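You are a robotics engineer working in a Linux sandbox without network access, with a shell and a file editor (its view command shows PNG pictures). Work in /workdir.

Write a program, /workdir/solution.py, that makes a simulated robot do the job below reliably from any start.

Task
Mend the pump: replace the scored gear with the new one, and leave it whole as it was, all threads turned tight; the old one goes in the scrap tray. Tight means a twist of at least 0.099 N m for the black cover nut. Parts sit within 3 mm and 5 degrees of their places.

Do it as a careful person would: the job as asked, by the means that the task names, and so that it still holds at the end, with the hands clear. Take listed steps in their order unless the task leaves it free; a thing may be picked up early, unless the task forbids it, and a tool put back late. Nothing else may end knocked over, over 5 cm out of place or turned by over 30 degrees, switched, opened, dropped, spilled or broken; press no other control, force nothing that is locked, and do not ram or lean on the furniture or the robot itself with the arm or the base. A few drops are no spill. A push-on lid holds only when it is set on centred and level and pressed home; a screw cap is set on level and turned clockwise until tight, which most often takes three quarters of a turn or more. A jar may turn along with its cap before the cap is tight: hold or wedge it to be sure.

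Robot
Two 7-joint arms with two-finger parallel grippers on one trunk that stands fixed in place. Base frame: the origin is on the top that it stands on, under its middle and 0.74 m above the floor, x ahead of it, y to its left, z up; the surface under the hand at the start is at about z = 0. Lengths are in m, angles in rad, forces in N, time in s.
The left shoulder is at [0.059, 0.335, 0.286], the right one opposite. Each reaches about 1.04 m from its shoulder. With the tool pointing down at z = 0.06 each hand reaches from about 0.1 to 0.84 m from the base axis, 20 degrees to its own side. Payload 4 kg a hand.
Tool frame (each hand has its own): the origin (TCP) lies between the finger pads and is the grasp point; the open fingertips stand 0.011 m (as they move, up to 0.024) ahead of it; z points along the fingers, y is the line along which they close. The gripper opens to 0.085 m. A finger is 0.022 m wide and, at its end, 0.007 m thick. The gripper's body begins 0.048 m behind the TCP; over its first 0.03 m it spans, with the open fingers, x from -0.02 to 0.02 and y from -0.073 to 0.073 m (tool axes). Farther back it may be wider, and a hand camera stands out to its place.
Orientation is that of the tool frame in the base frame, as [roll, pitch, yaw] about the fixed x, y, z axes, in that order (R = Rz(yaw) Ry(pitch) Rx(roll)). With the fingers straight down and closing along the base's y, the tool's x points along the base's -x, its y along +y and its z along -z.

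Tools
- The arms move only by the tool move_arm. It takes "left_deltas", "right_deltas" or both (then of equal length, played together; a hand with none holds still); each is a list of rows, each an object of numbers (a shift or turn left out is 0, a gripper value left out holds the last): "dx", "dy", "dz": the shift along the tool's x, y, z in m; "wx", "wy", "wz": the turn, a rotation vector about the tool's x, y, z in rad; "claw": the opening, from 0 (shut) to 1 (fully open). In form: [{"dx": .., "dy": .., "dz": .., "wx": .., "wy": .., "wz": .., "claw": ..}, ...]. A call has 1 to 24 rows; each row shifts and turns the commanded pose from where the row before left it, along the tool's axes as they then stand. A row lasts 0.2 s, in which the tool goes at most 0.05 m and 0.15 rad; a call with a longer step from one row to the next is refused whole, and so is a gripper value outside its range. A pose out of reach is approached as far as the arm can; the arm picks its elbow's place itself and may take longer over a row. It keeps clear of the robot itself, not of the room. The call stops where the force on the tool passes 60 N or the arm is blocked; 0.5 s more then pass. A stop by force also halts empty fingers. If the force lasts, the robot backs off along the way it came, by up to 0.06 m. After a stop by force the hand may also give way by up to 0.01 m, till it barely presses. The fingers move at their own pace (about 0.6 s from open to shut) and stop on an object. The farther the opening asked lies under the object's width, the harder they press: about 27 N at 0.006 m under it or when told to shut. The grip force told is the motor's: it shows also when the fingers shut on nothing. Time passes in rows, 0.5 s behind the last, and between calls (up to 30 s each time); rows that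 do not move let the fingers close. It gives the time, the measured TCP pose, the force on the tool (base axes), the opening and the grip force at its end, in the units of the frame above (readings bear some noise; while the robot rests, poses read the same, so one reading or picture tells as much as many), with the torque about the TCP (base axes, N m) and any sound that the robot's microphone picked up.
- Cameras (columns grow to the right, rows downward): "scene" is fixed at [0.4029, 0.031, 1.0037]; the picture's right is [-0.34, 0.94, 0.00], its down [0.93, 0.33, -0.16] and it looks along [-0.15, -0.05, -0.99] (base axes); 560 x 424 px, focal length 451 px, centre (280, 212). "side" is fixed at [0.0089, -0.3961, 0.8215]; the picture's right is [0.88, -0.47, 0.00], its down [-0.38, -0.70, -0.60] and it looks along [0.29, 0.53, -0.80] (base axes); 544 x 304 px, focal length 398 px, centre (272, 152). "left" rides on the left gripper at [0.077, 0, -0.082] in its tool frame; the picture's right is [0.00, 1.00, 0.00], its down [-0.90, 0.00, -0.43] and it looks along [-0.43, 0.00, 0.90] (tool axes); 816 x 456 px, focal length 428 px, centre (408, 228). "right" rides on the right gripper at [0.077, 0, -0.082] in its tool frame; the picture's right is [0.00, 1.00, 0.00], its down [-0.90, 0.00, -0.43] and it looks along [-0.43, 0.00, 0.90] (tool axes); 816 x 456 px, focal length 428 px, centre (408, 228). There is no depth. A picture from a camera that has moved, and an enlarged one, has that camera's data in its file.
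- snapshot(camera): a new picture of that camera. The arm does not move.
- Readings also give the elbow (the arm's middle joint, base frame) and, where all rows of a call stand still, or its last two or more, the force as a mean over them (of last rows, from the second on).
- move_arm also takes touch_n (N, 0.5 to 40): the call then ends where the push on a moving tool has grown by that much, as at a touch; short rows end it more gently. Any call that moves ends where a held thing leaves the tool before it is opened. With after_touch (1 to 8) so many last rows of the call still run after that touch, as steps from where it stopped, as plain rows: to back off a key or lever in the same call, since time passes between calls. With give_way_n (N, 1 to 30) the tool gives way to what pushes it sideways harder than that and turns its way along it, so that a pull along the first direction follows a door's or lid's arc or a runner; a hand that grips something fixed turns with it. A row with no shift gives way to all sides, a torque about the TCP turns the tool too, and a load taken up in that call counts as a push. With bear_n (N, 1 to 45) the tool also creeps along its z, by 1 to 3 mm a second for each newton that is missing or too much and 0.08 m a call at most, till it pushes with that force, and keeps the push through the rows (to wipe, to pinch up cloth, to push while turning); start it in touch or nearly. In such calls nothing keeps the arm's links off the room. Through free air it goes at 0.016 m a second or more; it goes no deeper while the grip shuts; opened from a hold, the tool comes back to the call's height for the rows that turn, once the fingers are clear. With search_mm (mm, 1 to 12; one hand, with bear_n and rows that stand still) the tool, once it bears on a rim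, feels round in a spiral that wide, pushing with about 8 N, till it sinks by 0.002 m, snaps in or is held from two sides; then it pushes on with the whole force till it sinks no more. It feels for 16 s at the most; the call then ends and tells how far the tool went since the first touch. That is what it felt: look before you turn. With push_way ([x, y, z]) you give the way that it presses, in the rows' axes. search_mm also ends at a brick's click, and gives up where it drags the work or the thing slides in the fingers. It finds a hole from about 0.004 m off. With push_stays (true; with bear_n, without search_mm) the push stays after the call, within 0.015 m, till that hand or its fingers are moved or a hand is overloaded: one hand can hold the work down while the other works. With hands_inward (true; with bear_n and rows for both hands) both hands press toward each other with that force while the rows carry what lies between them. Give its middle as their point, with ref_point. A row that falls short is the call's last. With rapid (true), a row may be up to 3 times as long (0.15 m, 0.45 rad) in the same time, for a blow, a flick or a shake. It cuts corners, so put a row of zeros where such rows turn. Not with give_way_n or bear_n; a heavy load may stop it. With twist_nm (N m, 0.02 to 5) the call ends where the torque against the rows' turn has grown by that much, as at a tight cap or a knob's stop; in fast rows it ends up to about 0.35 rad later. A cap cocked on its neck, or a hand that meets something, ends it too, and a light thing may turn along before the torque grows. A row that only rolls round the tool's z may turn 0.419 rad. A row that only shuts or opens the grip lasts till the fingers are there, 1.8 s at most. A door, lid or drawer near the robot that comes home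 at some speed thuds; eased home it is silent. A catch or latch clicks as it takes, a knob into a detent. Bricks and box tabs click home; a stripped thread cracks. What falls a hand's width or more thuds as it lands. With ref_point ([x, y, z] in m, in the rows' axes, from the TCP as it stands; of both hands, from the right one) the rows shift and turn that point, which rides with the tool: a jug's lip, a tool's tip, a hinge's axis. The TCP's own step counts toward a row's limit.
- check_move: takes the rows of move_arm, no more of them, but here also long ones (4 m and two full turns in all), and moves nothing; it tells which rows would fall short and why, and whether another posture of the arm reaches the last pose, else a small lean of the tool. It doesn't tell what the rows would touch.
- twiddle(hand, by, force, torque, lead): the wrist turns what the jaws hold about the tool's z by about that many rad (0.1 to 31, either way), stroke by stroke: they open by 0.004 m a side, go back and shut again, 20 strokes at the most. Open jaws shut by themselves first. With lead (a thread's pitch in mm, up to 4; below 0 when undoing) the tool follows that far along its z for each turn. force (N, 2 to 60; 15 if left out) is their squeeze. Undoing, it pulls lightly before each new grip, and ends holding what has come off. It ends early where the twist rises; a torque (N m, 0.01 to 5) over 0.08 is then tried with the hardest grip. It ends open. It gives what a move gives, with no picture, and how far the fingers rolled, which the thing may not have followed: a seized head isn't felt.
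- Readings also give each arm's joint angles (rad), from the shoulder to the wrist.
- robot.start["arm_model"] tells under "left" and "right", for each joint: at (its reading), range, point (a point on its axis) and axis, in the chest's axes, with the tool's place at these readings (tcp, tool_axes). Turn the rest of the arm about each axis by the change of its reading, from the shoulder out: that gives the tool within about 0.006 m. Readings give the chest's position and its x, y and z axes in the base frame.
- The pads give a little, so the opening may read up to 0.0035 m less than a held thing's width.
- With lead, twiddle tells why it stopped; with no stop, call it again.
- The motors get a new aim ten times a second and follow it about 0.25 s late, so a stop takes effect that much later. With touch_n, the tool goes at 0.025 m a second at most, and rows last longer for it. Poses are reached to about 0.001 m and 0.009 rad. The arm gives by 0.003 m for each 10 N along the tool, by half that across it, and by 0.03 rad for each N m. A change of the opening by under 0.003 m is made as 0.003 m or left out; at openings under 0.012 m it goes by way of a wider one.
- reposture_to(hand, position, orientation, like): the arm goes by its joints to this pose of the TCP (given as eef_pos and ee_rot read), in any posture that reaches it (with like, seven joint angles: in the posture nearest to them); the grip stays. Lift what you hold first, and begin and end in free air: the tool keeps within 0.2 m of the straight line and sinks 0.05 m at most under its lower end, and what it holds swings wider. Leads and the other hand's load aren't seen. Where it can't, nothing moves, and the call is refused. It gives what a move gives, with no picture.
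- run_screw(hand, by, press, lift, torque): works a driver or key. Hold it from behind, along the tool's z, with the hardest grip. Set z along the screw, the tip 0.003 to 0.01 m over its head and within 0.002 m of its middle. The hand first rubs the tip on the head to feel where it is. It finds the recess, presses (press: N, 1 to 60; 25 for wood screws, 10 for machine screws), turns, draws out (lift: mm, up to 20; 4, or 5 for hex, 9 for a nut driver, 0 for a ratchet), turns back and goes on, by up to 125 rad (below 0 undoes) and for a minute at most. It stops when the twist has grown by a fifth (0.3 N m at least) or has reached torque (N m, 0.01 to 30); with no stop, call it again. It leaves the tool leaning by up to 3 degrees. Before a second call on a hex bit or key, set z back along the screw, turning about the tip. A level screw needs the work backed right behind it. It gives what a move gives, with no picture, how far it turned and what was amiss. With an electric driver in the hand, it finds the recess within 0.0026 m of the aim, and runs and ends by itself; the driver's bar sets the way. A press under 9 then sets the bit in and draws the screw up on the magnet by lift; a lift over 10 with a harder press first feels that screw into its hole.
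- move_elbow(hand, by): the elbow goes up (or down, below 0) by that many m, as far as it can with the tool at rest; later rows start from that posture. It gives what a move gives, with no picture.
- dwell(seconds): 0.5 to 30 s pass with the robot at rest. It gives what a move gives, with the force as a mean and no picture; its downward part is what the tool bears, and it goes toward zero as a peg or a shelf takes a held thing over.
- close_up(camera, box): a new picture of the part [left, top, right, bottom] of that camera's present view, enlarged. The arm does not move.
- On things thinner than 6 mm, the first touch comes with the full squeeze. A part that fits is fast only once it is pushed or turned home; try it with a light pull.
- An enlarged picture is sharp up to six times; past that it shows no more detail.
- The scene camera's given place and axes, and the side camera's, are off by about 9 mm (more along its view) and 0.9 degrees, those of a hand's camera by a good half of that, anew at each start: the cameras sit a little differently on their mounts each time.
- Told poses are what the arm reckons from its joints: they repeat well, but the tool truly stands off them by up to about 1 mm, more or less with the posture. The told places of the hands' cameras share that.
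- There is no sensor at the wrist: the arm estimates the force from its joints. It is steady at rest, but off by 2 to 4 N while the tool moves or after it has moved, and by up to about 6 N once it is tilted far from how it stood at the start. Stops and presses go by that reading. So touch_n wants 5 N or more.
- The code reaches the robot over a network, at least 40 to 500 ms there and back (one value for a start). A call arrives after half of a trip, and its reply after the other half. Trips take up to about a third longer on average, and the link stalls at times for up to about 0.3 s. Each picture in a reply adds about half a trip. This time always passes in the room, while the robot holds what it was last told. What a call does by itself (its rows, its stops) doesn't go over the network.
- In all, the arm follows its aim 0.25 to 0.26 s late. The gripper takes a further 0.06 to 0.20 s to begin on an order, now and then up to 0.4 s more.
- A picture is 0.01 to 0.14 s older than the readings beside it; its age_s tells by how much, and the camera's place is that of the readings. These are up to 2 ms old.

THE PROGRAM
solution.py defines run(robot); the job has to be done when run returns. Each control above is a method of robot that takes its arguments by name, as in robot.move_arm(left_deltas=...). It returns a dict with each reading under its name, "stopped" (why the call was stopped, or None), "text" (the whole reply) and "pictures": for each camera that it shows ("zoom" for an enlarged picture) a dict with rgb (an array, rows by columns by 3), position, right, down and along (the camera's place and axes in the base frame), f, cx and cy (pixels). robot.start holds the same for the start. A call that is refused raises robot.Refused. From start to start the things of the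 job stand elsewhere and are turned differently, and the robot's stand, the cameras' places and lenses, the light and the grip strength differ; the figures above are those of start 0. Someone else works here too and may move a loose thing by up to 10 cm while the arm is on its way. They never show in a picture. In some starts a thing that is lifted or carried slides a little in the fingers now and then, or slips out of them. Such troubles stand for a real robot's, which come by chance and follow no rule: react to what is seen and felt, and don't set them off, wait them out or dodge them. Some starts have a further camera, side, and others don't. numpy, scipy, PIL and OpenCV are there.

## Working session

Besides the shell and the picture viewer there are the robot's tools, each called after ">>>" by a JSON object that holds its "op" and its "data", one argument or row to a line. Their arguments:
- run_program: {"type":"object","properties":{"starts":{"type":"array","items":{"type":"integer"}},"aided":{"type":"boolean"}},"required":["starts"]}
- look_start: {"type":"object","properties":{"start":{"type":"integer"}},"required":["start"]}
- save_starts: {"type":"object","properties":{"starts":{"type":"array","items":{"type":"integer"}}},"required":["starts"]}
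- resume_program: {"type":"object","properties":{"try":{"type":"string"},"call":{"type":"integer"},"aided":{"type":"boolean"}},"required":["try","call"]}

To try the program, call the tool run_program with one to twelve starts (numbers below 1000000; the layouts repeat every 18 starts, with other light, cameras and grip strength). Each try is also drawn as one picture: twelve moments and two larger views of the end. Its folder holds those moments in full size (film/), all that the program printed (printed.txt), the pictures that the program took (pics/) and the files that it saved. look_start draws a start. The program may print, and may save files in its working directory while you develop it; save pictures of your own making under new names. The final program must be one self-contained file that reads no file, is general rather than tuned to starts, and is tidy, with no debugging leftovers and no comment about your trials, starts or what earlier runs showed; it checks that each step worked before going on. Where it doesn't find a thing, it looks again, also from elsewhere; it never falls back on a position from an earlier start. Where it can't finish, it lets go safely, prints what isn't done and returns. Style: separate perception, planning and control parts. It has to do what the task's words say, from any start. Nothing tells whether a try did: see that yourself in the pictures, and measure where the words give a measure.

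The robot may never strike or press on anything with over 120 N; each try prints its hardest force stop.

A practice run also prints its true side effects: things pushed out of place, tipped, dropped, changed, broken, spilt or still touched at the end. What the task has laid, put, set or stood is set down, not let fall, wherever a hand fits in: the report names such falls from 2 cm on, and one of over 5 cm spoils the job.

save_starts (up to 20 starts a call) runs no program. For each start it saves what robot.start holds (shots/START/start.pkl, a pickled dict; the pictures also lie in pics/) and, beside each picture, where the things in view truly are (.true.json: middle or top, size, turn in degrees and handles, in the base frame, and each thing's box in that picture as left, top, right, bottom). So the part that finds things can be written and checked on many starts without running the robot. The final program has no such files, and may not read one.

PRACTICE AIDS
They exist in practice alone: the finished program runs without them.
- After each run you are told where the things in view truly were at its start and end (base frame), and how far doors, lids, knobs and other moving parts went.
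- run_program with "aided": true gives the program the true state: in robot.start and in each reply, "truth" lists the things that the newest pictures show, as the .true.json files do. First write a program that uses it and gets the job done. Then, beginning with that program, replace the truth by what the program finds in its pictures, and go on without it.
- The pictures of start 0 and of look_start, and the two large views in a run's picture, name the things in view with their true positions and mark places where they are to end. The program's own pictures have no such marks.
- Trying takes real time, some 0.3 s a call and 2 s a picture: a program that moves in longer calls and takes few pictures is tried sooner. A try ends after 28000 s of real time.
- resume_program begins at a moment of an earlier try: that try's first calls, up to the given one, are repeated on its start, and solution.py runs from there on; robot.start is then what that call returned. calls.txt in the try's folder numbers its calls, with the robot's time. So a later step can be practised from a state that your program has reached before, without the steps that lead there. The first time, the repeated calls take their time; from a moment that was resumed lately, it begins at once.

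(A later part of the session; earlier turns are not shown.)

```bash
cd /workdir; mkdir -p tools view; cat > tools/mont.py <<'E'
import sys, numpy as np
from PIL import Image, ImageDraw
def mont(ims, cols, labels=None, size=None):
    ims=[Image.open(i).convert('RGB') if isinstance(i,str) else (Image.fromarray(i) if isinstance(i,np.ndarray) else i) for i in ims]
    if size: ims=[i.resize(size,Image.LANCZOS) for i in ims]
    w=max(i.width for i in ims);h=max(i.height for i in ims)
    rows=(len(ims)+cols-1)//cols
    M=Image.new('RGB',(w*cols,h*rows))
    d=ImageDraw.Draw(M)
    for k,i in enumerate(ims):
        M.paste(i,((k%cols)*w,(k//cols)*h))
        if labels: d.text(((k%cols)*w+3,(k//cols)*h+3),str(labels[k]),fill=(255,255,0))
    return M
if __name__=='__main__':
    out=sys.argv[1];cols=int(sys.argv[2]);fs=sys.argv[3:]
    mont(fs,cols,[f.split('/')[-1] for f in fs]).save(out)
E
python3 - <<'E'
import sys; sys.path.insert(0,'tools')
from mont import mont
import json,pickle
mont([f'shots/{i}/pics/000_scene.png' for i in range(9)],3,list(range(9))).save('view/a.png')
mont([f'shots/{i}/pics/000_scene.png' for i in range(9,18)],3,list(range(9,18))).save('view/b.png')
for i in range(18):
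    s=pickle.load(open(f'shots/{i}/start.pkl','rb'))
    print('==',i,s['left_eef_pos'],s['right_eef_pos'],s['chest position'],[(c,p['rgb'].shape[:2],p['f']) for c,p in s['pictures'].items()], s['pictures']['scene']['position'])
    T={}
    for c in s['pictures']:
        for t in json.load(open(f'shots/{i}/pics/000_{c}.true.json'))['things']:
            T[(t['name'],str(t.get('centre')))]=t
    for (n,_),t in sorted(T.items()):
        if 'centre' in t: print('   ',n,t.get('centre'),t.get('size'),t.get('yaw'),t.get('foot_top_z'))
E
```

```text
== 0 [0.4183, 0.1908, 0.3073] [0.4141, -0.2004, 0.3442] [-0.0, -0.0, 0.2857] [('scene', (424, 560), 451.0), ('right', (456, 816), 428.5), ('left', (456, 816), 428.5), ('side', (304, 544), 398.0)] [0.4029 0.031  1.0037]
    black cover nut [0.256, 0.009, 0.082] [0.013, 0.015, 0.011] -90.0 [0.076, 0.087]
    black cover nut [0.294, 0.103, 0.082] [0.013, 0.015, 0.011] -90.0 [0.076, 0.087]
    black cover nut [0.332, 0.009, 0.082] [0.013, 0.015, 0.011] -90.0 [0.076, 0.087]
    blue work t-shirt [0.264, -0.423, 0.039] None None None
    drive gear [0.294, 0.031, 0.075] [0.038, 0.037, 0.062] -72.0 [0.044, 0.106]
    folded work t-shirt [0.508, 0.503, 0.009] [0.286, 0.372, 0.02] -91.0 [-0.004, 0.022]
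    folded work t-shirt [0.516, 0.504, 0.029] [0.286, 0.372, 0.02] -89.0 [0.02, 0.039]
    gear board [0.296, 0.245, 0.007] [0.155, 0.215, 0.014] -90.0 [0.0, 0.014]
    gear cover [0.294, 0.056, 0.082] [0.118, 0.099, 0.027] -90.0 [0.068, 0.095]
    gear pump body [0.294, 0.052, 0.051] [0.16, 0.124, 0.074] -90.0 [0.014, 0.088]
    gear pump leaflet [0.599, 0.107, 0.133] [0.42, 0.193, 0.265] -90.0 [0.0, 0.265]
    new gear [0.22, 0.214, 0.037] [0.038, 0.037, 0.046] 87.0 [0.014, 0.06]
    oil pump board [0.294, 0.052, 0.011] [0.19, 0.154, 0.021] -90.0 [0.0, 0.021]
    scrap tray [0.339, -0.168, 0.015] [0.12, 0.16, 0.03] -79.0 [0.0, 0.03]
== 1 [0.4351, 0.1487, 0.3098] [0.3618, -0.1033, 0.3921] [-0.0, -0.0001, 0.286] [('scene', (424, 560), 564.1), ('right', (456, 816), 428.5), ('left', (456, 816), 428.5), ('side', (304, 544), 352.1)] [0.1132 0.1076 0.9919]
    black cover nut [0.256, 0.009, 0.082] [0.013, 0.015, 0.011] -90.0 [0.076, 0.087]
    black cover nut [0.294, 0.103, 0.082] [0.013, 0.015, 0.011] -90.0 [0.076, 0.087]
    black cover nut [0.332, 0.009, 0.082] [0.013, 0.015, 0.011] -90.0 [0.076, 0.087]
    drive gear [0.294, 0.031, 0.075] [0.038, 0.037, 0.062] -72.0 [0.044, 0.106]
    gear board [0.296, 0.245, 0.007] [0.155, 0.215, 0.014] -90.0 [0.0, 0.014]
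    gear cover [0.294, 0.056, 0.082] [0.118, 0.099, 0.027] -90.0 [0.068, 0.095]
    gear pump body [0.294, 0.052, 0.051] [0.16, 0.124, 0.074] -90.0 [0.014, 0.088]
    gear pump leaflet [0.599, 0.108, 0.133] [0.42, 0.193, 0.265] -90.0 [0.0, 0.265]
    new gear [0.195, 0.256, 0.037] [0.038, 0.037, 0.046] 80.0 [0.014, 0.06]
    oil pump board [0.294, 0.052, 0.011] [0.19, 0.154, 0.021] -90.0 [0.0, 0.021]
    scrap tray [0.343, -0.149, 0.015] [0.12, 0.16, 0.03] -87.0 [0.0, 0.03]
== 2 [0.4315, 0.1598, 0.3455] [0.4955, -0.223, 0.2837] [0.0001, -0.0001, 0.2857] [('scene', (424, 560), 511.9), ('right', (456, 816), 428.5), ('left', (456, 816), 428.5), ('side', (304, 544), 417.6)] [ 0.125  -0.1404  0.9573]
    black cover nut [0.256, 0.009, 0.082] [0.013, 0.015, 0.011] -90.0 [0.076, 0.087]
    black cover nut [0.294, 0.103, 0.082] [0.013, 0.015, 0.011] -90.0 [0.076, 0.087]
    black cover nut [0.332, 0.009, 0.082] [0.013, 0.015, 0.011] -90.0 [0.076, 0.087]
    blue work t-shirt [0.265, -0.423, 0.039] None None None
    crane pump handle [0.822, -0.14, 0.374] None None None
    drive gear [0.294, 0.031, 0.075] [0.038, 0.037, 0.062] -72.0 [0.044, 0.106]
    gear board [0.296, 0.245, 0.007] [0.155, 0.215, 0.014] -90.0 [0.0, 0.014]
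    gear cover [0.294, 0.056, 0.082] [0.118, 0.099, 0.027] -90.0 [0.068, 0.095]
    gear pump body [0.294, 0.052, 0.051] [0.16, 0.124, 0.074] -90.0 [0.014, 0.088]
    gear pump leaflet [0.6, 0.111, 0.133] [0.42, 0.193, 0.265] -89.0 [0.0, 0.265]
    new gear [0.266, 0.265, 0.037] [0.038, 0.037, 0.046] -171.0 [0.014, 0.06]
    oil pump board [0.294, 0.052, 0.011] [0.19, 0.154, 0.021] -90.0 [0.0, 0.021]
    scrap tray [0.351, -0.16, 0.015] [0.12, 0.16, 0.03] -106.0 [0.0, 0.03]
== 3 [0.4535, 0.0797, 0.3721] [0.4396, -0.3198, 0.3744] [0.0, 0.0001, 0.2856] [('scene', (424, 560), 461.5), ('right', (456, 816), 428.5), ('left', (456, 816), 428.5), ('side', (304, 544), 384.6)] [ 0.1063 -0.0055  0.978 ]
    black cover nut [0.256, -0.061, 0.082] [0.013, 0.015, 0.011] -90.0 [0.076, 0.087]
    black cover nut [0.294, 0.033, 0.082] [0.013, 0.015, 0.011] -90.0 [0.076, 0.087]
    black cover nut [0.332, -0.061, 0.082] [0.013, 0.015, 0.011] -90.0 [0.076, 0.087]
    blue work t-shirt [0.265, -0.494, 0.039] None None None
    drive gear [0.294, -0.039, 0.075] [0.038, 0.037, 0.062] -72.0 [0.044, 0.106]
    gear board [0.296, 0.175, 0.007] [0.155, 0.215, 0.014] -90.0 [0.0, 0.014]
    gear cover [0.294, -0.015, 0.082] [0.118, 0.099, 0.027] -90.0 [0.068, 0.095]
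    gear pump body [0.294, -0.018, 0.051] [0.16, 0.124, 0.074] -90.0 [0.014, 0.088]
    gear pump leaflet [0.599, 0.037, 0.133] [0.42, 0.193, 0.265] -90.0 [0.0, 0.265]
    new gear [0.25, 0.219, 0.037] [0.038, 0.037, 0.046] 163.0 [0.014, 0.06]
    oil pump board [0.294, -0.018, 0.011] [0.19, 0.154, 0.021] -90.0 [0.0, 0.021]
    scrap tray [0.325, -0.243, 0.015] [0.12, 0.16, 0.03] -89.0 [0.0, 0.03]
== 4 [0.3667, 0.0834, 0.3868] [0.4221, -0.3423, 0.3344] [-0.0001, -0.0001, 0.2859] [('scene', (424, 560), 477.0), ('right', (456, 816), 428.5), ('left', (456, 816), 428.5), ('side', (304, 544), 349.3)] [ 0.1167 -0.1272  0.965 ]
    black cover nut [0.256, -0.061, 0.082] [0.013, 0.015, 0.011] -90.0 [0.076, 0.087]
    black cover nut [0.294, 0.033, 0.082] [0.013, 0.015, 0.011] -90.0 [0.076, 0.087]
    black cover nut [0.332, -0.061, 0.082] [0.013, 0.015, 0.011] -90.0 [0.076, 0.087]
    blue work t-shirt [0.264, -0.494, 0.039] None None None
    crane pump handle [0.822, -0.211, 0.374] None None None
    drive gear [0.294, -0.039, 0.075] [0.038, 0.037, 0.062] -72.0 [0.044, 0.106]
    gear board [0.296, 0.175, 0.007] [0.155, 0.215, 0.014] -90.0 [0.0, 0.014]
    gear cover [0.294, -0.015, 0.082] [0.118, 0.099, 0.027] -90.0 [0.068, 0.095]
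    gear pump body [0.294, -0.018, 0.051] [0.16, 0.124, 0.074] -90.0 [0.014, 0.088]
    gear pump leaflet [0.599, 0.037, 0.133] [0.42, 0.193, 0.265] -90.0 [0.0, 0.265]
    new gear [0.2, 0.168, 0.037] [0.038, 0.037, 0.046] 67.0 [0.014, 0.06]
    oil pump board [0.294, -0.018, 0.011] [0.19, 0.154, 0.021] -90.0 [0.0, 0.021]
    scrap tray [0.296, -0.247, 0.015] [0.12, 0.16, 0.03] -116.0 [0.0, 0.03]
== 5 [0.3693, -0.0715, 0.3748] [0.4066, -0.4775, 0.3071] [0.0, 0.0002, 0.2858] [('scene', (424, 560), 511.0), ('right', (456, 816), 428.5), ('left', (456, 816), 428.5), ('side', (304, 544), 333.5)] [ 0.0367 -0.212   0.983 ]
    black cover nut [0.185, -0.132, 0.082] [0.013, 0.015, 0.011] -90.0 [0.076, 0.087]
    black cover nut [0.223, -0.038, 0.082] [0.013, 0.015, 0.011] -90.0 [0.076, 0.087]
    black cover nut [0.261, -0.132, 0.082] [0.013, 0.015, 0.011] -90.0 [0.076, 0.087]
    blue work t-shirt [0.194, -0.564, 0.039] None None None
    crane pump handle [0.751, -0.281, 0.374] None None None
    drive gear [0.223, -0.11, 0.075] [0.038, 0.037, 0.062] -72.0 [0.044, 0.106]
    gear board [0.226, 0.104, 0.007] [0.155, 0.215, 0.014] -90.0 [0.0, 0.014]
    gear cover [0.223, -0.085, 0.082] [0.118, 0.099, 0.027] -90.0 [0.068, 0.095]
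    gear pump body [0.223, -0.089, 0.051] [0.16, 0.124, 0.074] -90.0 [0.014, 0.088]
    gear pump leaflet [0.528, -0.034, 0.133] [0.42, 0.193, 0.265] -90.0 [0.0, 0.265]
    new gear [0.147, 0.151, 0.037] [0.038, 0.037, 0.046] 88.0 [0.014, 0.06]
    oil pump board [0.223, -0.089, 0.011] [0.19, 0.154, 0.021] -90.0 [0.0, 0.021]
    scrap tray [0.265, -0.312, 0.015] [0.12, 0.16, 0.03] -118.0 [0.0, 0.03]
== 6 [0.3638, 0.0963, 0.375] [0.4147, -0.3509, 0.333] [-0.0001, -0.0001, 0.2859] [('scene', (424, 560), 469.5), ('right', (456, 816), 428.5), ('left', (456, 816), 428.5), ('side', (304, 544), 370.5)] [ 0.0632 -0.0796  0.9416]
    black cover nut [0.256, -0.061, 0.082] [0.013, 0.015, 0.011] -90.0 [0.076, 0.087]
    black cover nut [0.294, 0.033, 0.082] [0.013, 0.015, 0.011] -90.0 [0.076, 0.087]
    black cover nut [0.332, -0.061, 0.082] [0.013, 0.015, 0.011] -90.0 [0.076, 0.087]
    blue work t-shirt [0.264, -0.494, 0.039] None None None
    drive gear [0.294, -0.039, 0.075] [0.038, 0.037, 0.062] -72.0 [0.044, 0.106]
    gear board [0.296, 0.175, 0.007] [0.155, 0.215, 0.014] -90.0 [0.0, 0.014]
    gear cover [0.294, -0.015, 0.082] [0.118, 0.099, 0.027] -90.0 [0.068, 0.095]
    gear pump body [0.294, -0.018, 0.051] [0.16, 0.124, 0.074] -90.0 [0.014, 0.088]
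    gear pump leaflet [0.599, 0.037, 0.133] [0.42, 0.193, 0.265] -90.0 [0.0, 0.265]
    new gear [0.242, 0.163, 0.037] [0.038, 0.037, 0.046] 38.0 [0.014, 0.06]
    oil pump board [0.294, -0.018, 0.011] [0.19, 0.154, 0.021] -90.0 [0.0, 0.021]
    scrap tray [0.277, -0.211, 0.015] [0.12, 0.16, 0.03] -84.0 [0.0, 0.03]
== 7 [0.5377, -0.0798, 0.2886] [0.4124, -0.5279, 0.3054] [-0.0001, -0.0001, 0.2856] [('scene', (424, 560), 507.1), ('right', (456, 816), 428.5), ('left', (456, 816), 428.5), ('side', (304, 544), 325.0)] [ 0.0208 -0.1436  0.9811]
    black cover nut [0.185, -0.132, 0.082] [0.013, 0.015, 0.011] -90.0 [0.076, 0.087]
    black cover nut [0.223, -0.038, 0.082] [0.013, 0.015, 0.011] -90.0 [0.076, 0.087]
    black cover nut [0.261, -0.132, 0.082] [0.013, 0.015, 0.011] -90.0 [0.076, 0.087]
    blue work t-shirt [0.194, -0.564, 0.039] None None None
    crane pump handle [0.751, -0.281, 0.374] None None None
    crane release valve [0.826, -0.206, 0.18] None None None
    drive gear [0.223, -0.11, 0.075] [0.038, 0.037, 0.062] -72.0 [0.044, 0.106]
    gear cover [0.223, -0.085, 0.082] [0.118, 0.099, 0.027] -90.0 [0.068, 0.095]
    gear pump body [0.223, -0.089, 0.051] [0.16, 0.124, 0.074] -90.0 [0.014, 0.088]
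    gear pump leaflet [0.528, -0.034, 0.133] [0.42, 0.193, 0.265] -90.0 [0.0, 0.265]
    new gear [0.147, 0.12, 0.037] [0.038, 0.037, 0.046] 152.0 [0.014, 0.06]
    oil pump board [0.223, -0.089, 0.011] [0.19, 0.154, 0.021] -90.0 [0.0, 0.021]
    scrap tray [0.245, -0.275, 0.015] [0.12, 0.16, 0.03] -87.0 [0.0, 0.03]
== 8 [0.4262, 0.174, 0.3523] [0.4173, -0.1929, 0.3504] [-0.0, 0.0002, 0.2859] [('scene', (424, 560), 520.0), ('right', (456, 816), 428.5), ('left', (456, 816), 428.5), ('side', (304, 544), 351.3)] [0.076  0.0393 0.9756]
    black cover nut [0.256, 0.009, 0.082] [0.013, 0.015, 0.011] -90.0 [0.076, 0.087]
    black cover nut [0.294, 0.103, 0.082] [0.013, 0.015, 0.011] -90.0 [0.076, 0.087]
    black cover nut [0.332, 0.009, 0.082] [0.013, 0.015, 0.011] -90.0 [0.076, 0.087]
    blue work t-shirt [0.265, -0.423, 0.039] None None None
    crane pump handle [0.822, -0.14, 0.374] None None None
    drive gear [0.294, 0.031, 0.075] [0.038, 0.037, 0.062] -72.0 [0.044, 0.106]
    gear board [0.296, 0.245, 0.007] [0.155, 0.215, 0.014] -90.0 [0.0, 0.014]
    gear cover [0.294, 0.056, 0.082] [0.118, 0.099, 0.027] -90.0 [0.068, 0.095]
    gear pump body [0.294, 0.052, 0.051] [0.16, 0.124, 0.074] -90.0 [0.014, 0.088]
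    gear pump leaflet [0.599, 0.108, 0.133] [0.42, 0.193, 0.265] -90.0 [0.0, 0.265]
    new gear [0.238, 0.276, 0.037] [0.038, 0.037, 0.046] -78.0 [0.014, 0.06]
    oil pump board [0.294, 0.052, 0.011] [0.19, 0.154, 0.021] -90.0 [0.0, 0.021]
    scrap tray [0.305, -0.183, 0.015] [0.12, 0.16, 0.03] -53.0 [0.0, 0.03]
== 9 [0.4156, 0.1965, 0.3492] [0.4207, -0.1856, 0.3725] [-0.0001, 0.0001, 0.2857] [('scene', (424, 560), 520.4), ('right', (456, 816), 428.5), ('left', (456, 816), 428.5), ('side', (304, 544), 417.6)] [ 0.1086 -0.0352  0.9808]
    black cover nut [0.256, 0.009, 0.082] [0.013, 0.015, 0.011] -90.0 [0.076, 0.087]
    black cover nut [0.294, 0.103, 0.082] [0.013, 0.015, 0.011] -90.0 [0.076, 0.087]
    black cover nut [0.332, 0.009, 0.082] [0.013, 0.015, 0.011] -90.0 [0.076, 0.087]
    blue work t-shirt [0.265, -0.423, 0.039] None None None
    drive gear [0.294, 0.031, 0.075] [0.038, 0.037, 0.062] -72.0 [0.044, 0.106]
    gear board [0.29, 0.243, 0.007] [0.155, 0.215, 0.014] -87.0 [0.0, 0.014]
    gear cover [0.294, 0.056, 0.082] [0.118, 0.099, 0.027] -90.0 [0.068, 0.095]
    gear pump body [0.294, 0.052, 0.051] [0.16, 0.124, 0.074] -90.0 [0.014, 0.088]
    gear pump leaflet [0.601, 0.11, 0.133] [0.42, 0.193, 0.265] -89.0 [0.0, 0.265]
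    new gear [0.201, 0.216, 0.037] [0.038, 0.037, 0.046] -170.0 [0.014, 0.06]
    oil pump board [0.294, 0.052, 0.011] [0.19, 0.154, 0.021] -90.0 [0.0, 0.021]
    scrap tray [0.31, -0.158, 0.015] [0.12, 0.16, 0.03] -83.0 [0.0, 0.03]
== 10 [0.5363, 0.0828, 0.3002] [0.4156, -0.3506, 0.3918] [-0.0, -0.0001, 0.2857] [('scene', (424, 560), 441.2), ('right', (456, 816), 428.5), ('left', (456, 816), 428.5), ('side', (304, 544), 417.6)] [0.1045 0.0233 0.9542]
    black cover nut [0.256, -0.061, 0.082] [0.013, 0.015, 0.011] -90.0 [0.076, 0.087]
    black cover nut [0.294, 0.033, 0.082] [0.013, 0.015, 0.011] -90.0 [0.076, 0.087]
    black cover nut [0.332, -0.061, 0.082] [0.013, 0.015, 0.011] -90.0 [0.076, 0.087]
    blue work t-shirt [0.265, -0.494, 0.039] None None None
    crane pump handle [0.822, -0.21, 0.374] None None None
    drive gear [0.294, -0.039, 0.075] [0.038, 0.037, 0.062] -72.0 [0.044, 0.106]
    folded work t-shirt [0.516, 0.434, 0.029] [0.286, 0.372, 0.02] -89.0 [0.02, 0.039]
    gear board [0.289, 0.172, 0.007] [0.155, 0.215, 0.014] -85.0 [0.0, 0.014]
    gear cover [0.294, -0.015, 0.082] [0.118, 0.099, 0.027] -90.0 [0.068, 0.095]
    gear pump body [0.294, -0.018, 0.051] [0.16, 0.124, 0.074] -90.0 [0.014, 0.088]
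    gear pump leaflet [0.599, 0.037, 0.133] [0.42, 0.193, 0.265] -90.0 [0.0, 0.265]
    new gear [0.239, 0.145, 0.037] [0.038, 0.037, 0.046] -49.0 [0.014, 0.06]
    oil pump board [0.294, -0.018, 0.011] [0.19, 0.154, 0.021] -90.0 [0.0, 0.021]
    scrap tray [0.315, -0.231, 0.015] [0.12, 0.16, 0.03] -82.0 [0.0, 0.03]
== 11 [0.4593, -0.0129, 0.3928] [0.4031, -0.4804, 0.3504] [-0.0002, 0.0001, 0.2857] [('scene', (424, 560), 571.2), ('right', (456, 816), 428.5), ('left', (456, 816), 428.5), ('side', (304, 544), 272.4)] [ 0.2832 -0.2896  1.0092]
    black cover nut [0.185, -0.132, 0.082] [0.013, 0.015, 0.011] -90.0 [0.076, 0.087]
    black cover nut [0.223, -0.038, 0.082] [0.013, 0.015, 0.011] -90.0 [0.076, 0.087]
    black cover nut [0.261, -0.132, 0.082] [0.013, 0.015, 0.011] -90.0 [0.076, 0.087]
    blue work t-shirt [0.194, -0.564, 0.039] None None None
    crane pump handle [0.751, -0.281, 0.374] None None None
    drive gear [0.223, -0.11, 0.075] [0.038, 0.037, 0.062] -72.0 [0.044, 0.106]
    gear cover [0.223, -0.085, 0.082] [0.118, 0.099, 0.027] -90.0 [0.068, 0.095]
    gear pump body [0.223, -0.089, 0.051] [0.16, 0.124, 0.074] -90.0 [0.014, 0.088]
    gear pump leaflet [0.528, -0.034, 0.133] [0.42, 0.193, 0.265] -90.0 [0.0, 0.265]
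    new gear [0.153, 0.145, 0.037] [0.038, 0.037, 0.046] 159.0 [0.014, 0.06]
    scrap tray [0.279, -0.312, 0.015] [0.12, 0.16, 0.03] -56.0 [0.0, 0.03]
== 12 [0.4723, 0.2687, 0.3351] [0.4912, -0.2323, 0.3219] [-0.0001, 0.0, 0.2858] [('scene', (424, 560), 461.8), ('right', (456, 816), 428.5), ('left', (456, 816), 428.5), ('side', (304, 544), 412.8)] [0.2462 0.1469 0.9731]
    black cover nut [0.256, 0.009, 0.082] [0.013, 0.015, 0.011] -90.0 [0.076, 0.087]
    black cover nut [0.294, 0.103, 0.082] [0.013, 0.015, 0.011] -90.0 [0.076, 0.087]
    black cover nut [0.332, 0.009, 0.082] [0.013, 0.015, 0.011] -90.0 [0.076, 0.087]
    blue work t-shirt [0.265, -0.423, 0.039] None None None
    crane pump handle [0.822, -0.14, 0.374] None None None
    drive gear [0.294, 0.031, 0.075] [0.038, 0.037, 0.062] -72.0 [0.044, 0.106]
    folded work t-shirt [0.508, 0.503, 0.009] [0.286, 0.372, 0.02] -91.0 [-0.004, 0.022]
    folded work t-shirt [0.516, 0.505, 0.029] [0.286, 0.372, 0.02] -89.0 [0.02, 0.039]
    gear board [0.296, 0.245, 0.007] [0.155, 0.215, 0.014] -90.0 [0.0, 0.014]
    gear cover [0.294, 0.056, 0.082] [0.118, 0.099, 0.027] -90.0 [0.068, 0.095]
    gear pump body [0.294, 0.052, 0.051] [0.16, 0.124, 0.074] -90.0 [0.014, 0.088]
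    gear pump leaflet [0.599, 0.108, 0.133] [0.42, 0.193, 0.265] -90.0 [0.0, 0.265]
    new gear [0.229, 0.235, 0.037] [0.038, 0.037, 0.046] -164.0 [0.014, 0.06]
    oil pump board [0.294, 0.052, 0.011] [0.19, 0.154, 0.021] -90.0 [0.0, 0.021]
    scrap tray [0.314, -0.147, 0.015] [0.12, 0.16, 0.03] -79.0 [0.0, 0.03]
== 13 [0.3676, 0.0801, 0.3666] [0.4728, -0.2679, 0.3241] [0.0001, -0.0001, 0.2858] [('scene', (424, 560), 543.0), ('right', (456, 816), 428.5), ('left', (456, 816), 428.5), ('side', (304, 544), 358.3)] [ 0.0553 -0.1649  0.9355]
    black cover nut [0.256, -0.061, 0.082] [0.013, 0.015, 0.011] -90.0 [0.076, 0.087]
    black cover nut [0.294, 0.033, 0.082] [0.013, 0.015, 0.011] -90.0 [0.076, 0.087]
    black cover nut [0.332, -0.061, 0.082] [0.013, 0.015, 0.011] -90.0 [0.076, 0.087]
    blue work t-shirt [0.265, -0.494, 0.039] None None None
    crane pump handle [0.822, -0.21, 0.374] None None None
    drive gear [0.294, -0.039, 0.075] [0.038, 0.037, 0.062] -72.0 [0.044, 0.106]
    gear board [0.296, 0.175, 0.007] [0.155, 0.215, 0.014] -90.0 [0.0, 0.014]
    gear cover [0.294, -0.015, 0.082] [0.118, 0.099, 0.027] -90.0 [0.068, 0.095]
    gear pump body [0.294, -0.018, 0.051] [0.16, 0.124, 0.074] -90.0 [0.014, 0.088]
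    gear pump leaflet [0.599, 0.037, 0.133] [0.42, 0.193, 0.265] -90.0 [0.0, 0.265]
    new gear [0.228, 0.188, 0.037] [0.038, 0.037, 0.046] -125.0 [0.014, 0.06]
    oil pump board [0.294, -0.018, 0.011] [0.19, 0.154, 0.021] -90.0 [0.0, 0.021]
    scrap tray [0.3, -0.22, 0.015] [0.12, 0.16, 0.03] -102.0 [0.0, 0.03]
== 14 [0.4327, 0.1562, 0.283] [0.4306, -0.1597, 0.3087] [-0.0, -0.0, 0.2857] [('scene', (424, 560), 540.7), ('right', (456, 816), 428.5), ('left', (456, 816), 428.5), ('side', (304, 544), 417.6)] [0.0433 0.0139 0.9557]
    black cover nut [0.256, 0.009, 0.082] [0.013, 0.015, 0.011] -90.0 [0.076, 0.087]
    black cover nut [0.294, 0.103, 0.082] [0.013, 0.015, 0.011] -90.0 [0.076, 0.087]
    black cover nut [0.332, 0.009, 0.082] [0.013, 0.015, 0.011] -90.0 [0.076, 0.087]
    blue work t-shirt [0.265, -0.423, 0.039] None None None
    drive gear [0.294, 0.031, 0.075] [0.038, 0.037, 0.062] -72.0 [0.044, 0.106]
    folded work t-shirt [0.508, 0.503, 0.009] [0.286, 0.372, 0.02] -91.0 [-0.004, 0.022]
    folded work t-shirt [0.516, 0.505, 0.029] [0.286, 0.372, 0.02] -89.0 [0.02, 0.039]
    gear board [0.296, 0.245, 0.007] [0.155, 0.215, 0.014] -90.0 [0.0, 0.014]
    gear cover [0.294, 0.056, 0.082] [0.118, 0.099, 0.027] -90.0 [0.068, 0.095]
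    gear pump body [0.294, 0.052, 0.051] [0.16, 0.124, 0.074] -90.0 [0.014, 0.088]
    gear pump leaflet [0.599, 0.108, 0.133] [0.42, 0.193, 0.265] -90.0 [0.0, 0.265]
    new gear [0.227, 0.245, 0.037] [0.038, 0.037, 0.046] -129.0 [0.014, 0.06]
    oil pump board [0.294, 0.052, 0.011] [0.19, 0.154, 0.021] -90.0 [0.0, 0.021]
    scrap tray [0.344, -0.15, 0.015] [0.12, 0.16, 0.03] -76.0 [0.0, 0.03]
== 15 [0.5437, -0.0017, 0.2848] [0.3469, -0.5221, 0.3731] [0.0002, 0.0, 0.2859] [('scene', (424, 560), 582.5), ('right', (456, 816), 428.5), ('left', (456, 816), 428.5), ('side', (304, 544), 331.8)] [ 0.478  -0.3254  1.0114]
    black cover nut [0.185, -0.132, 0.082] [0.013, 0.015, 0.011] -90.0 [0.076, 0.087]
    black cover nut [0.223, -0.038, 0.082] [0.013, 0.015, 0.011] -90.0 [0.076, 0.087]
    black cover nut [0.261, -0.132, 0.082] [0.013, 0.015, 0.011] -90.0 [0.076, 0.087]
    blue work t-shirt [0.194, -0.564, 0.039] None None None
    crane pump handle [0.751, -0.281, 0.374] None None None
    crane release valve [0.826, -0.206, 0.18] None None None
    drive gear [0.223, -0.11, 0.075] [0.038, 0.037, 0.062] -72.0 [0.044, 0.106]
    gear board [0.226, 0.104, 0.007] [0.155, 0.215, 0.014] -90.0 [0.0, 0.014]
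    gear cover [0.223, -0.085, 0.082] [0.118, 0.099, 0.027] -90.0 [0.068, 0.095]
    gear pump body [0.223, -0.089, 0.051] [0.16, 0.124, 0.074] -90.0 [0.014, 0.088]
    gear pump leaflet [0.528, -0.034, 0.133] [0.42, 0.193, 0.265] -90.0 [0.0, 0.265]
    new gear [0.127, 0.112, 0.037] [0.038, 0.037, 0.046] -21.0 [0.014, 0.06]
    oil pump board [0.223, -0.089, 0.011] [0.19, 0.154, 0.021] -90.0 [0.0, 0.021]
== 16 [0.5373, -0.0773, 0.2871] [0.4272, -0.518, 0.335] [-0.0001, -0.0, 0.286] [('scene', (424, 560), 474.6), ('right', (456, 816), 428.5), ('left', (456, 816), 428.5), ('side', (304, 544), 417.6)] [ 0.0122 -0.198   0.9913]
    black cover nut [0.185, -0.132, 0.082] [0.013, 0.015, 0.011] -90.0 [0.076, 0.087]
    black cover nut [0.223, -0.038, 0.082] [0.013, 0.015, 0.011] -90.0 [0.076, 0.087]
    black cover nut [0.261, -0.132, 0.082] [0.013, 0.015, 0.011] -90.0 [0.076, 0.087]
    blue work t-shirt [0.194, -0.564, 0.039] None None None
    crane release valve [0.826, -0.206, 0.18] None None None
    drive gear [0.223, -0.11, 0.075] [0.038, 0.037, 0.062] -72.0 [0.044, 0.106]
    gear cover [0.223, -0.085, 0.082] [0.118, 0.099, 0.027] -90.0 [0.068, 0.095]
    gear pump body [0.223, -0.089, 0.051] [0.16, 0.124, 0.074] -90.0 [0.014, 0.088]
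    gear pump leaflet [0.528, -0.034, 0.133] [0.42, 0.193, 0.265] -90.0 [0.0, 0.265]
    new gear [0.137, 0.13, 0.037] [0.038, 0.037, 0.046] -15.0 [0.014, 0.06]
    oil pump board [0.223, -0.089, 0.011] [0.19, 0.154, 0.021] -90.0 [0.0, 0.021]
    scrap tray [0.269, -0.281, 0.015] [0.12, 0.16, 0.03] -87.0 [0.0, 0.03]
== 17 [0.4029, 0.2215, 0.3806] [0.4885, -0.2383, 0.2934] [-0.0001, 0.0, 0.2856] [('scene', (424, 560), 480.5), ('right', (456, 816), 428.5), ('left', (456, 816), 428.5), ('side', (304, 544), 331.1)] [0.0367 0.0337 0.936 ]
    black cover nut [0.256, 0.009, 0.082] [0.013, 0.015, 0.011] -90.0 [0.076, 0.087]
    black cover nut [0.294, 0.103, 0.082] [0.013, 0.015, 0.011] -90.0 [0.076, 0.087]
    black cover nut [0.332, 0.009, 0.082] [0.013, 0.015, 0.011] -90.0 [0.076, 0.087]
    blue work t-shirt [0.265, -0.423, 0.039] None None None
    crane pump handle [0.822, -0.14, 0.374] None None None
    drive gear [0.294, 0.031, 0.075] [0.038, 0.037, 0.062] -72.0 [0.044, 0.106]
    gear board [0.296, 0.245, 0.007] [0.155, 0.215, 0.014] -90.0 [0.0, 0.014]
    gear cover [0.294, 0.056, 0.082] [0.118, 0.099, 0.027] -90.0 [0.068, 0.095]
    gear pump body [0.294, 0.052, 0.051] [0.16, 0.124, 0.074] -90.0 [0.014, 0.088]
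    gear pump leaflet [0.599, 0.108, 0.133] [0.42, 0.193, 0.265] -90.0 [0.0, 0.265]
    new gear [0.251, 0.241, 0.037] [0.038, 0.037, 0.046] -177.0 [0.014, 0.06]
    oil pump board [0.294, 0.052, 0.011] [0.19, 0.154, 0.021] -90.0 [0.0, 0.021]
    scrap tray [0.332, -0.168, 0.015] [0.12, 0.16, 0.03] -100.0 [0.0, 0.03]
```

View /workdir/view/a.png

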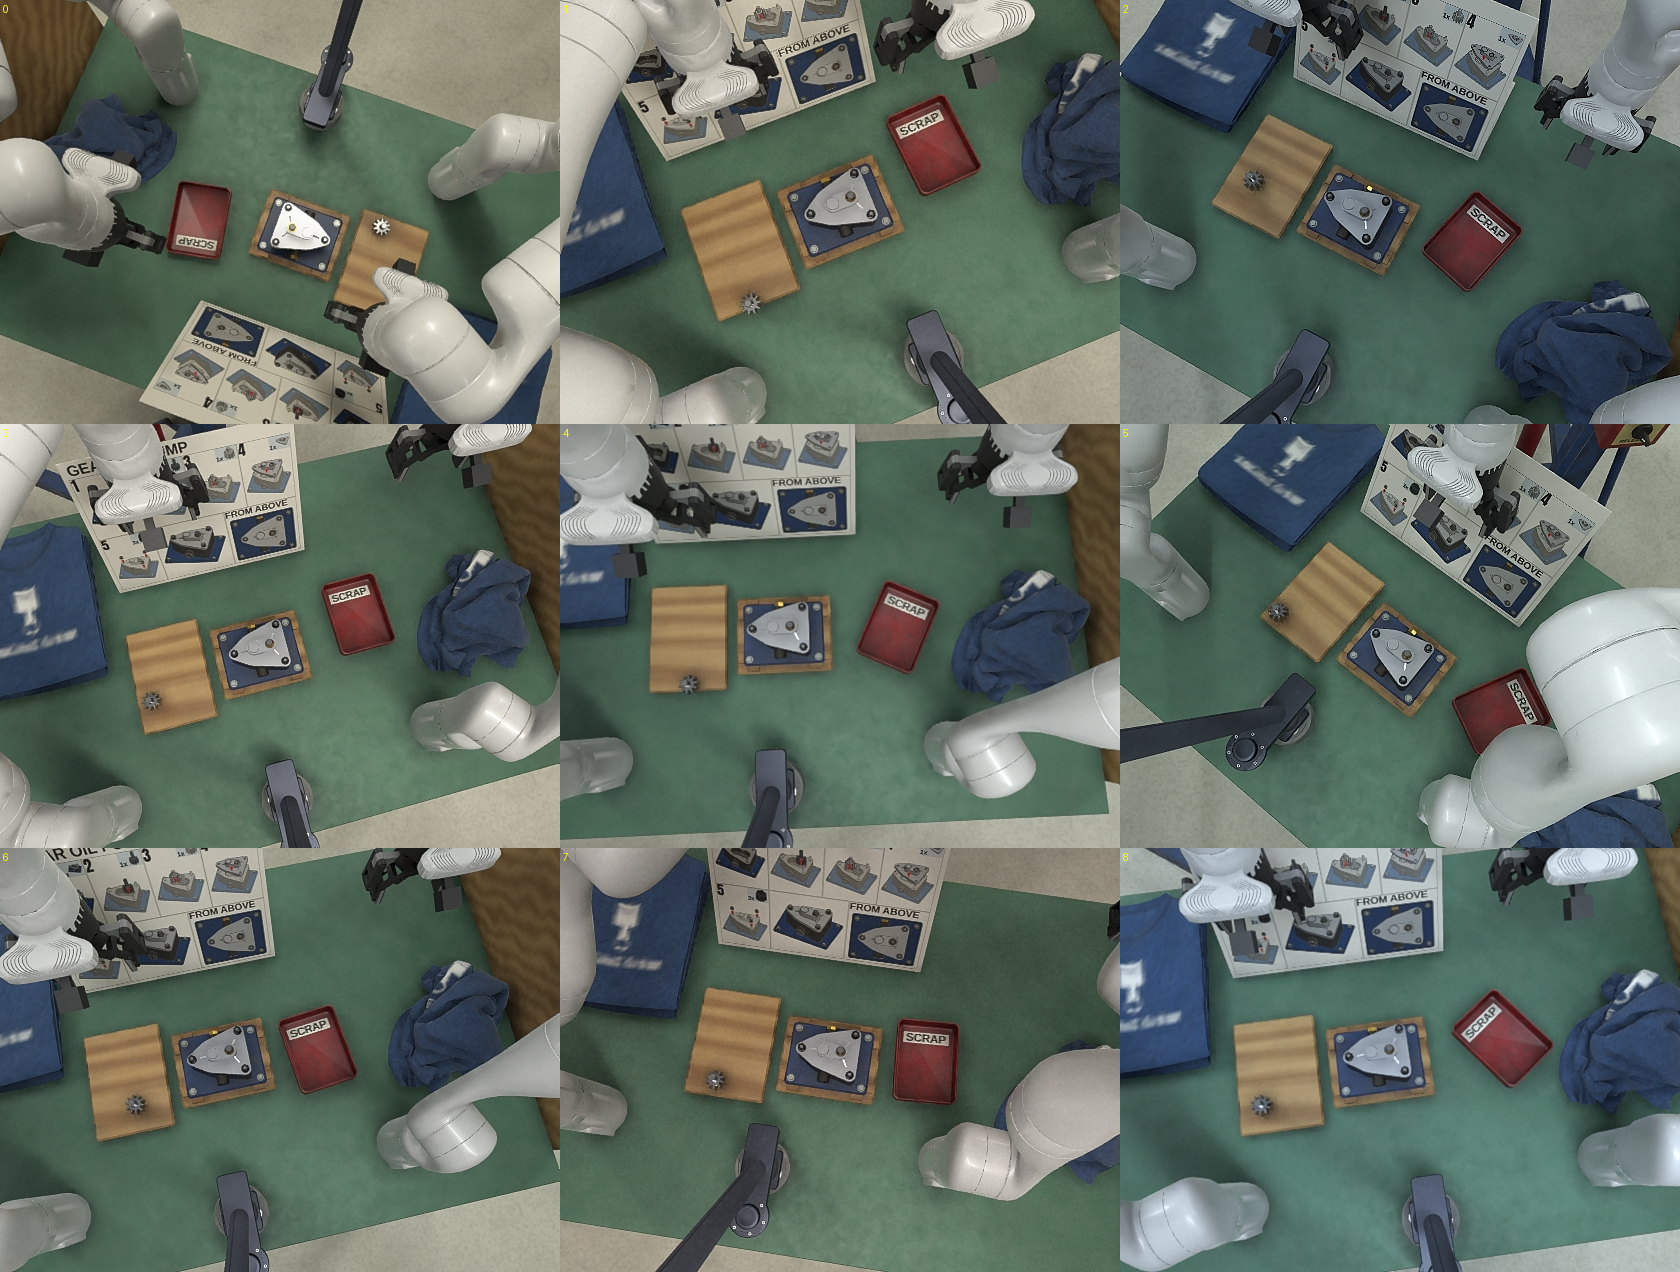

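View /workdir/view/b.png

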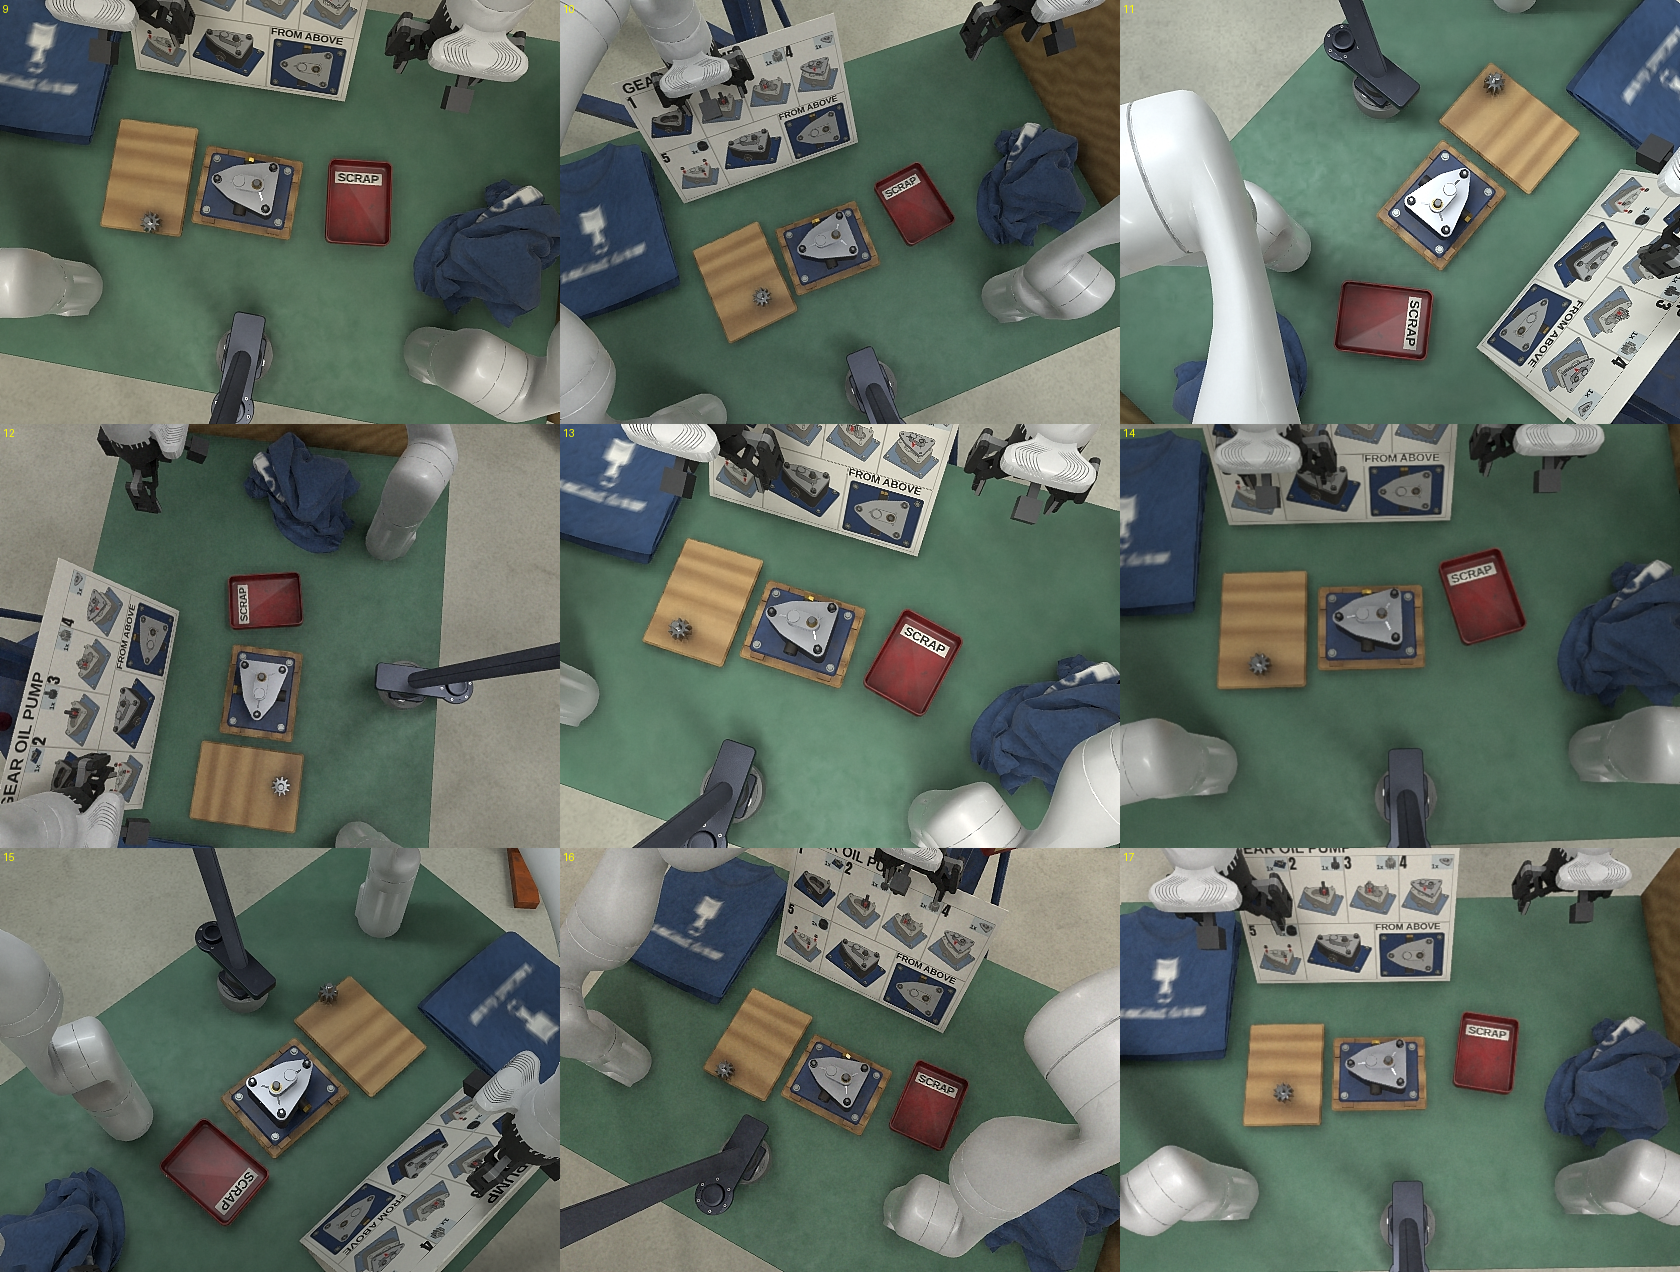

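```bash
cd /workdir; cat > tools/lib0.py <<'E'
import numpy as np, pickle, math
from scipy.spatial.transform import Rotation as Rot
from PIL import Image
def down(yaw=0.0, tilt=0.0):
    """tool pointing down, turned by yaw about base z (0: tool x = -base x); tilt about tool y"""
    R0=np.array([[-1,0,0],[0,1,0],[0,0,-1.]])
    return Rot.from_euler('z',yaw).as_matrix()@R0@Rot.from_euler('y',tilt).as_matrix()
class Arm:
    def __init__(s,robot,hand):
        s.r=robot;s.h=hand;s.upd(robot.start,True)
    def upd(s,rep,reset=False):
        s.rep=rep
        s.p=np.array(rep[s.h+'_eef_pos']);s.R=Rot.from_euler('xyz',rep[s.h+'_ee_rot']).as_matrix()
        s.w=rep[s.h+'_width'];s.f=np.array(rep[s.h+'_wrist_force'])
        return rep
    def rows(s,p,R,claw=None,step=0.04,turn=0.14,n=None):
        dp=np.asarray(p)-s.p; rv=Rot.from_matrix(s.R.T@R).as_rotvec()
        n=n or max(1,math.ceil(np.linalg.norm(dp)/step),math.ceil(np.linalg.norm(rv)/turn))
        out=[];Rc=s.R
        for i in range(n):
            d=Rc.T@dp/n;w=rv/n
            row=dict(dx=d[0],dy=d[1],dz=d[2],wx=w[0],wy=w[1],wz=w[2])
            row={k:float(v) for k,v in row.items()}
            if claw is not None: row['claw']=claw
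            out.append(row);Rc=Rc@Rot.from_rotvec(w).as_matrix()
        return out
    def play(s,rows,**k):
        for i in range(0,len(rows),24):
            rep=s.upd(s.r.move_arm(**{s.h+'_deltas':rows[i:i+24]},**k))
            if rep['stopped']: print('STOP',rep['stopped']);break
        return rep
    def go(s,p,R=None,claw=None,step=0.04,turn=0.14,**k):
        R=s.R if R is None else R
        rep=s.play(s.rows(p,R,claw,step,turn),**k)
        print(s.h,'go',np.round(p,4),'->',s.p,'rot err',np.round(Rot.from_matrix(s.R.T@R).as_rotvec(),3),'w',s.w,'f',s.f,'t',rep['time'])
        return rep
    def grip(s,width):
        rep=s.play([{'claw':float(np.clip(width/0.085,0,1))}]);print('grip',width,'->',s.w,rep[s.h+'_finger_force']);return rep
def save(pic,name):
    Image.fromarray(np.asarray(pic['rgb']).astype('uint8')).save(name+'.png')
    pickle.dump({k:v for k,v in pic.items() if k!='rgb'},open(name+'.pkl','wb'))
def proj(pic,P):
    d=np.asarray(P)-pic['position'];z=d@pic['along']
    return np.stack([pic['cx']+pic['f']*(d@pic['right'])/z,pic['cy']+pic['f']*(d@pic['down'])/z],-1)
def zoom(robot,cam,pic,P,half,name):
    u,v=proj(pic,P);H,W=pic['rgb'].shape[:2]
    box=[int(max(0,u-half*1.3)),int(max(0,v-half)),int(min(W,u+half*1.3)),int(min(H,v+half))]
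    rep=robot.close_up(camera=cam,box=box);z=rep['pictures']['zoom'];save(z,name);return z
E
cat tools/lib0.py > solution.py; cat >> solution.py <<'E'
def run(robot):
    L=Arm(robot,'left');Rr=Arm(robot,'right')
    rep=L.go([0.36,0.11,0.36],down(0,-0.35))
    print(rep['text']); print(list(rep['pictures']))
    pic=robot.snapshot(camera='left')['pictures']['left'];save(pic,'leaf')
    rep=L.go([0.42,0.11,0.33],down(0,-0.1))
    pic=robot.snapshot(camera='left')['pictures']['left'];save(pic,'leaf2')
    rep=L.go([0.40,0.11,0.30],down(0,-0.55))
    pic=robot.snapshot(camera='left')['pictures']['left'];save(pic,'leaf3')
    for i,b in enumerate([[100,0,408,180],[408,0,716,180],[100,150,408,330],[408,150,716,330]]):
        rep=robot.close_up(camera='left',box=b);save(rep['pictures']['zoom'],f'leafz{i}')
    print(rep['text'],{k:v for k,v in rep['pictures']['zoom'].items() if k!='rgb'},rep['pictures']['zoom']['rgb'].shape)
    rep=L.go([0.27,0.052,0.18],down(0))
    pic=robot.snapshot(camera='left')['pictures']['left'];save(pic,'pump')
    zoom(robot,'left',pic,[0.294,0.052,0.08],110,'pumpz')
    zoom(robot,'left',pic,[0.256,0.009,0.08],40,'nutz')
    rep=L.go([0.20,0.052,0.15],down(0,-0.5))
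    pic=robot.snapshot(camera='left')['pictures']['left'];save(pic,'pump2')
    zoom(robot,'left',pic,[0.294,0.052,0.07],130,'pump2z')
    rep=L.go([0.20,0.214,0.16],down(0))
    rep=L.go([0.20,0.214,0.11],down(0))
    pic=robot.snapshot(camera='left')['pictures']['left'];save(pic,'gear')
    zoom(robot,'left',pic,[0.22,0.214,0.04],70,'gearz')
    rep=L.go([0.15,0.214,0.10],down(0,-0.5))
    pic=robot.snapshot(camera='left')['pictures']['left'];save(pic,'gear2')
    zoom(robot,'left',pic,[0.22,0.214,0.04],80,'gear2z')
E
```

```text
(no output)
```

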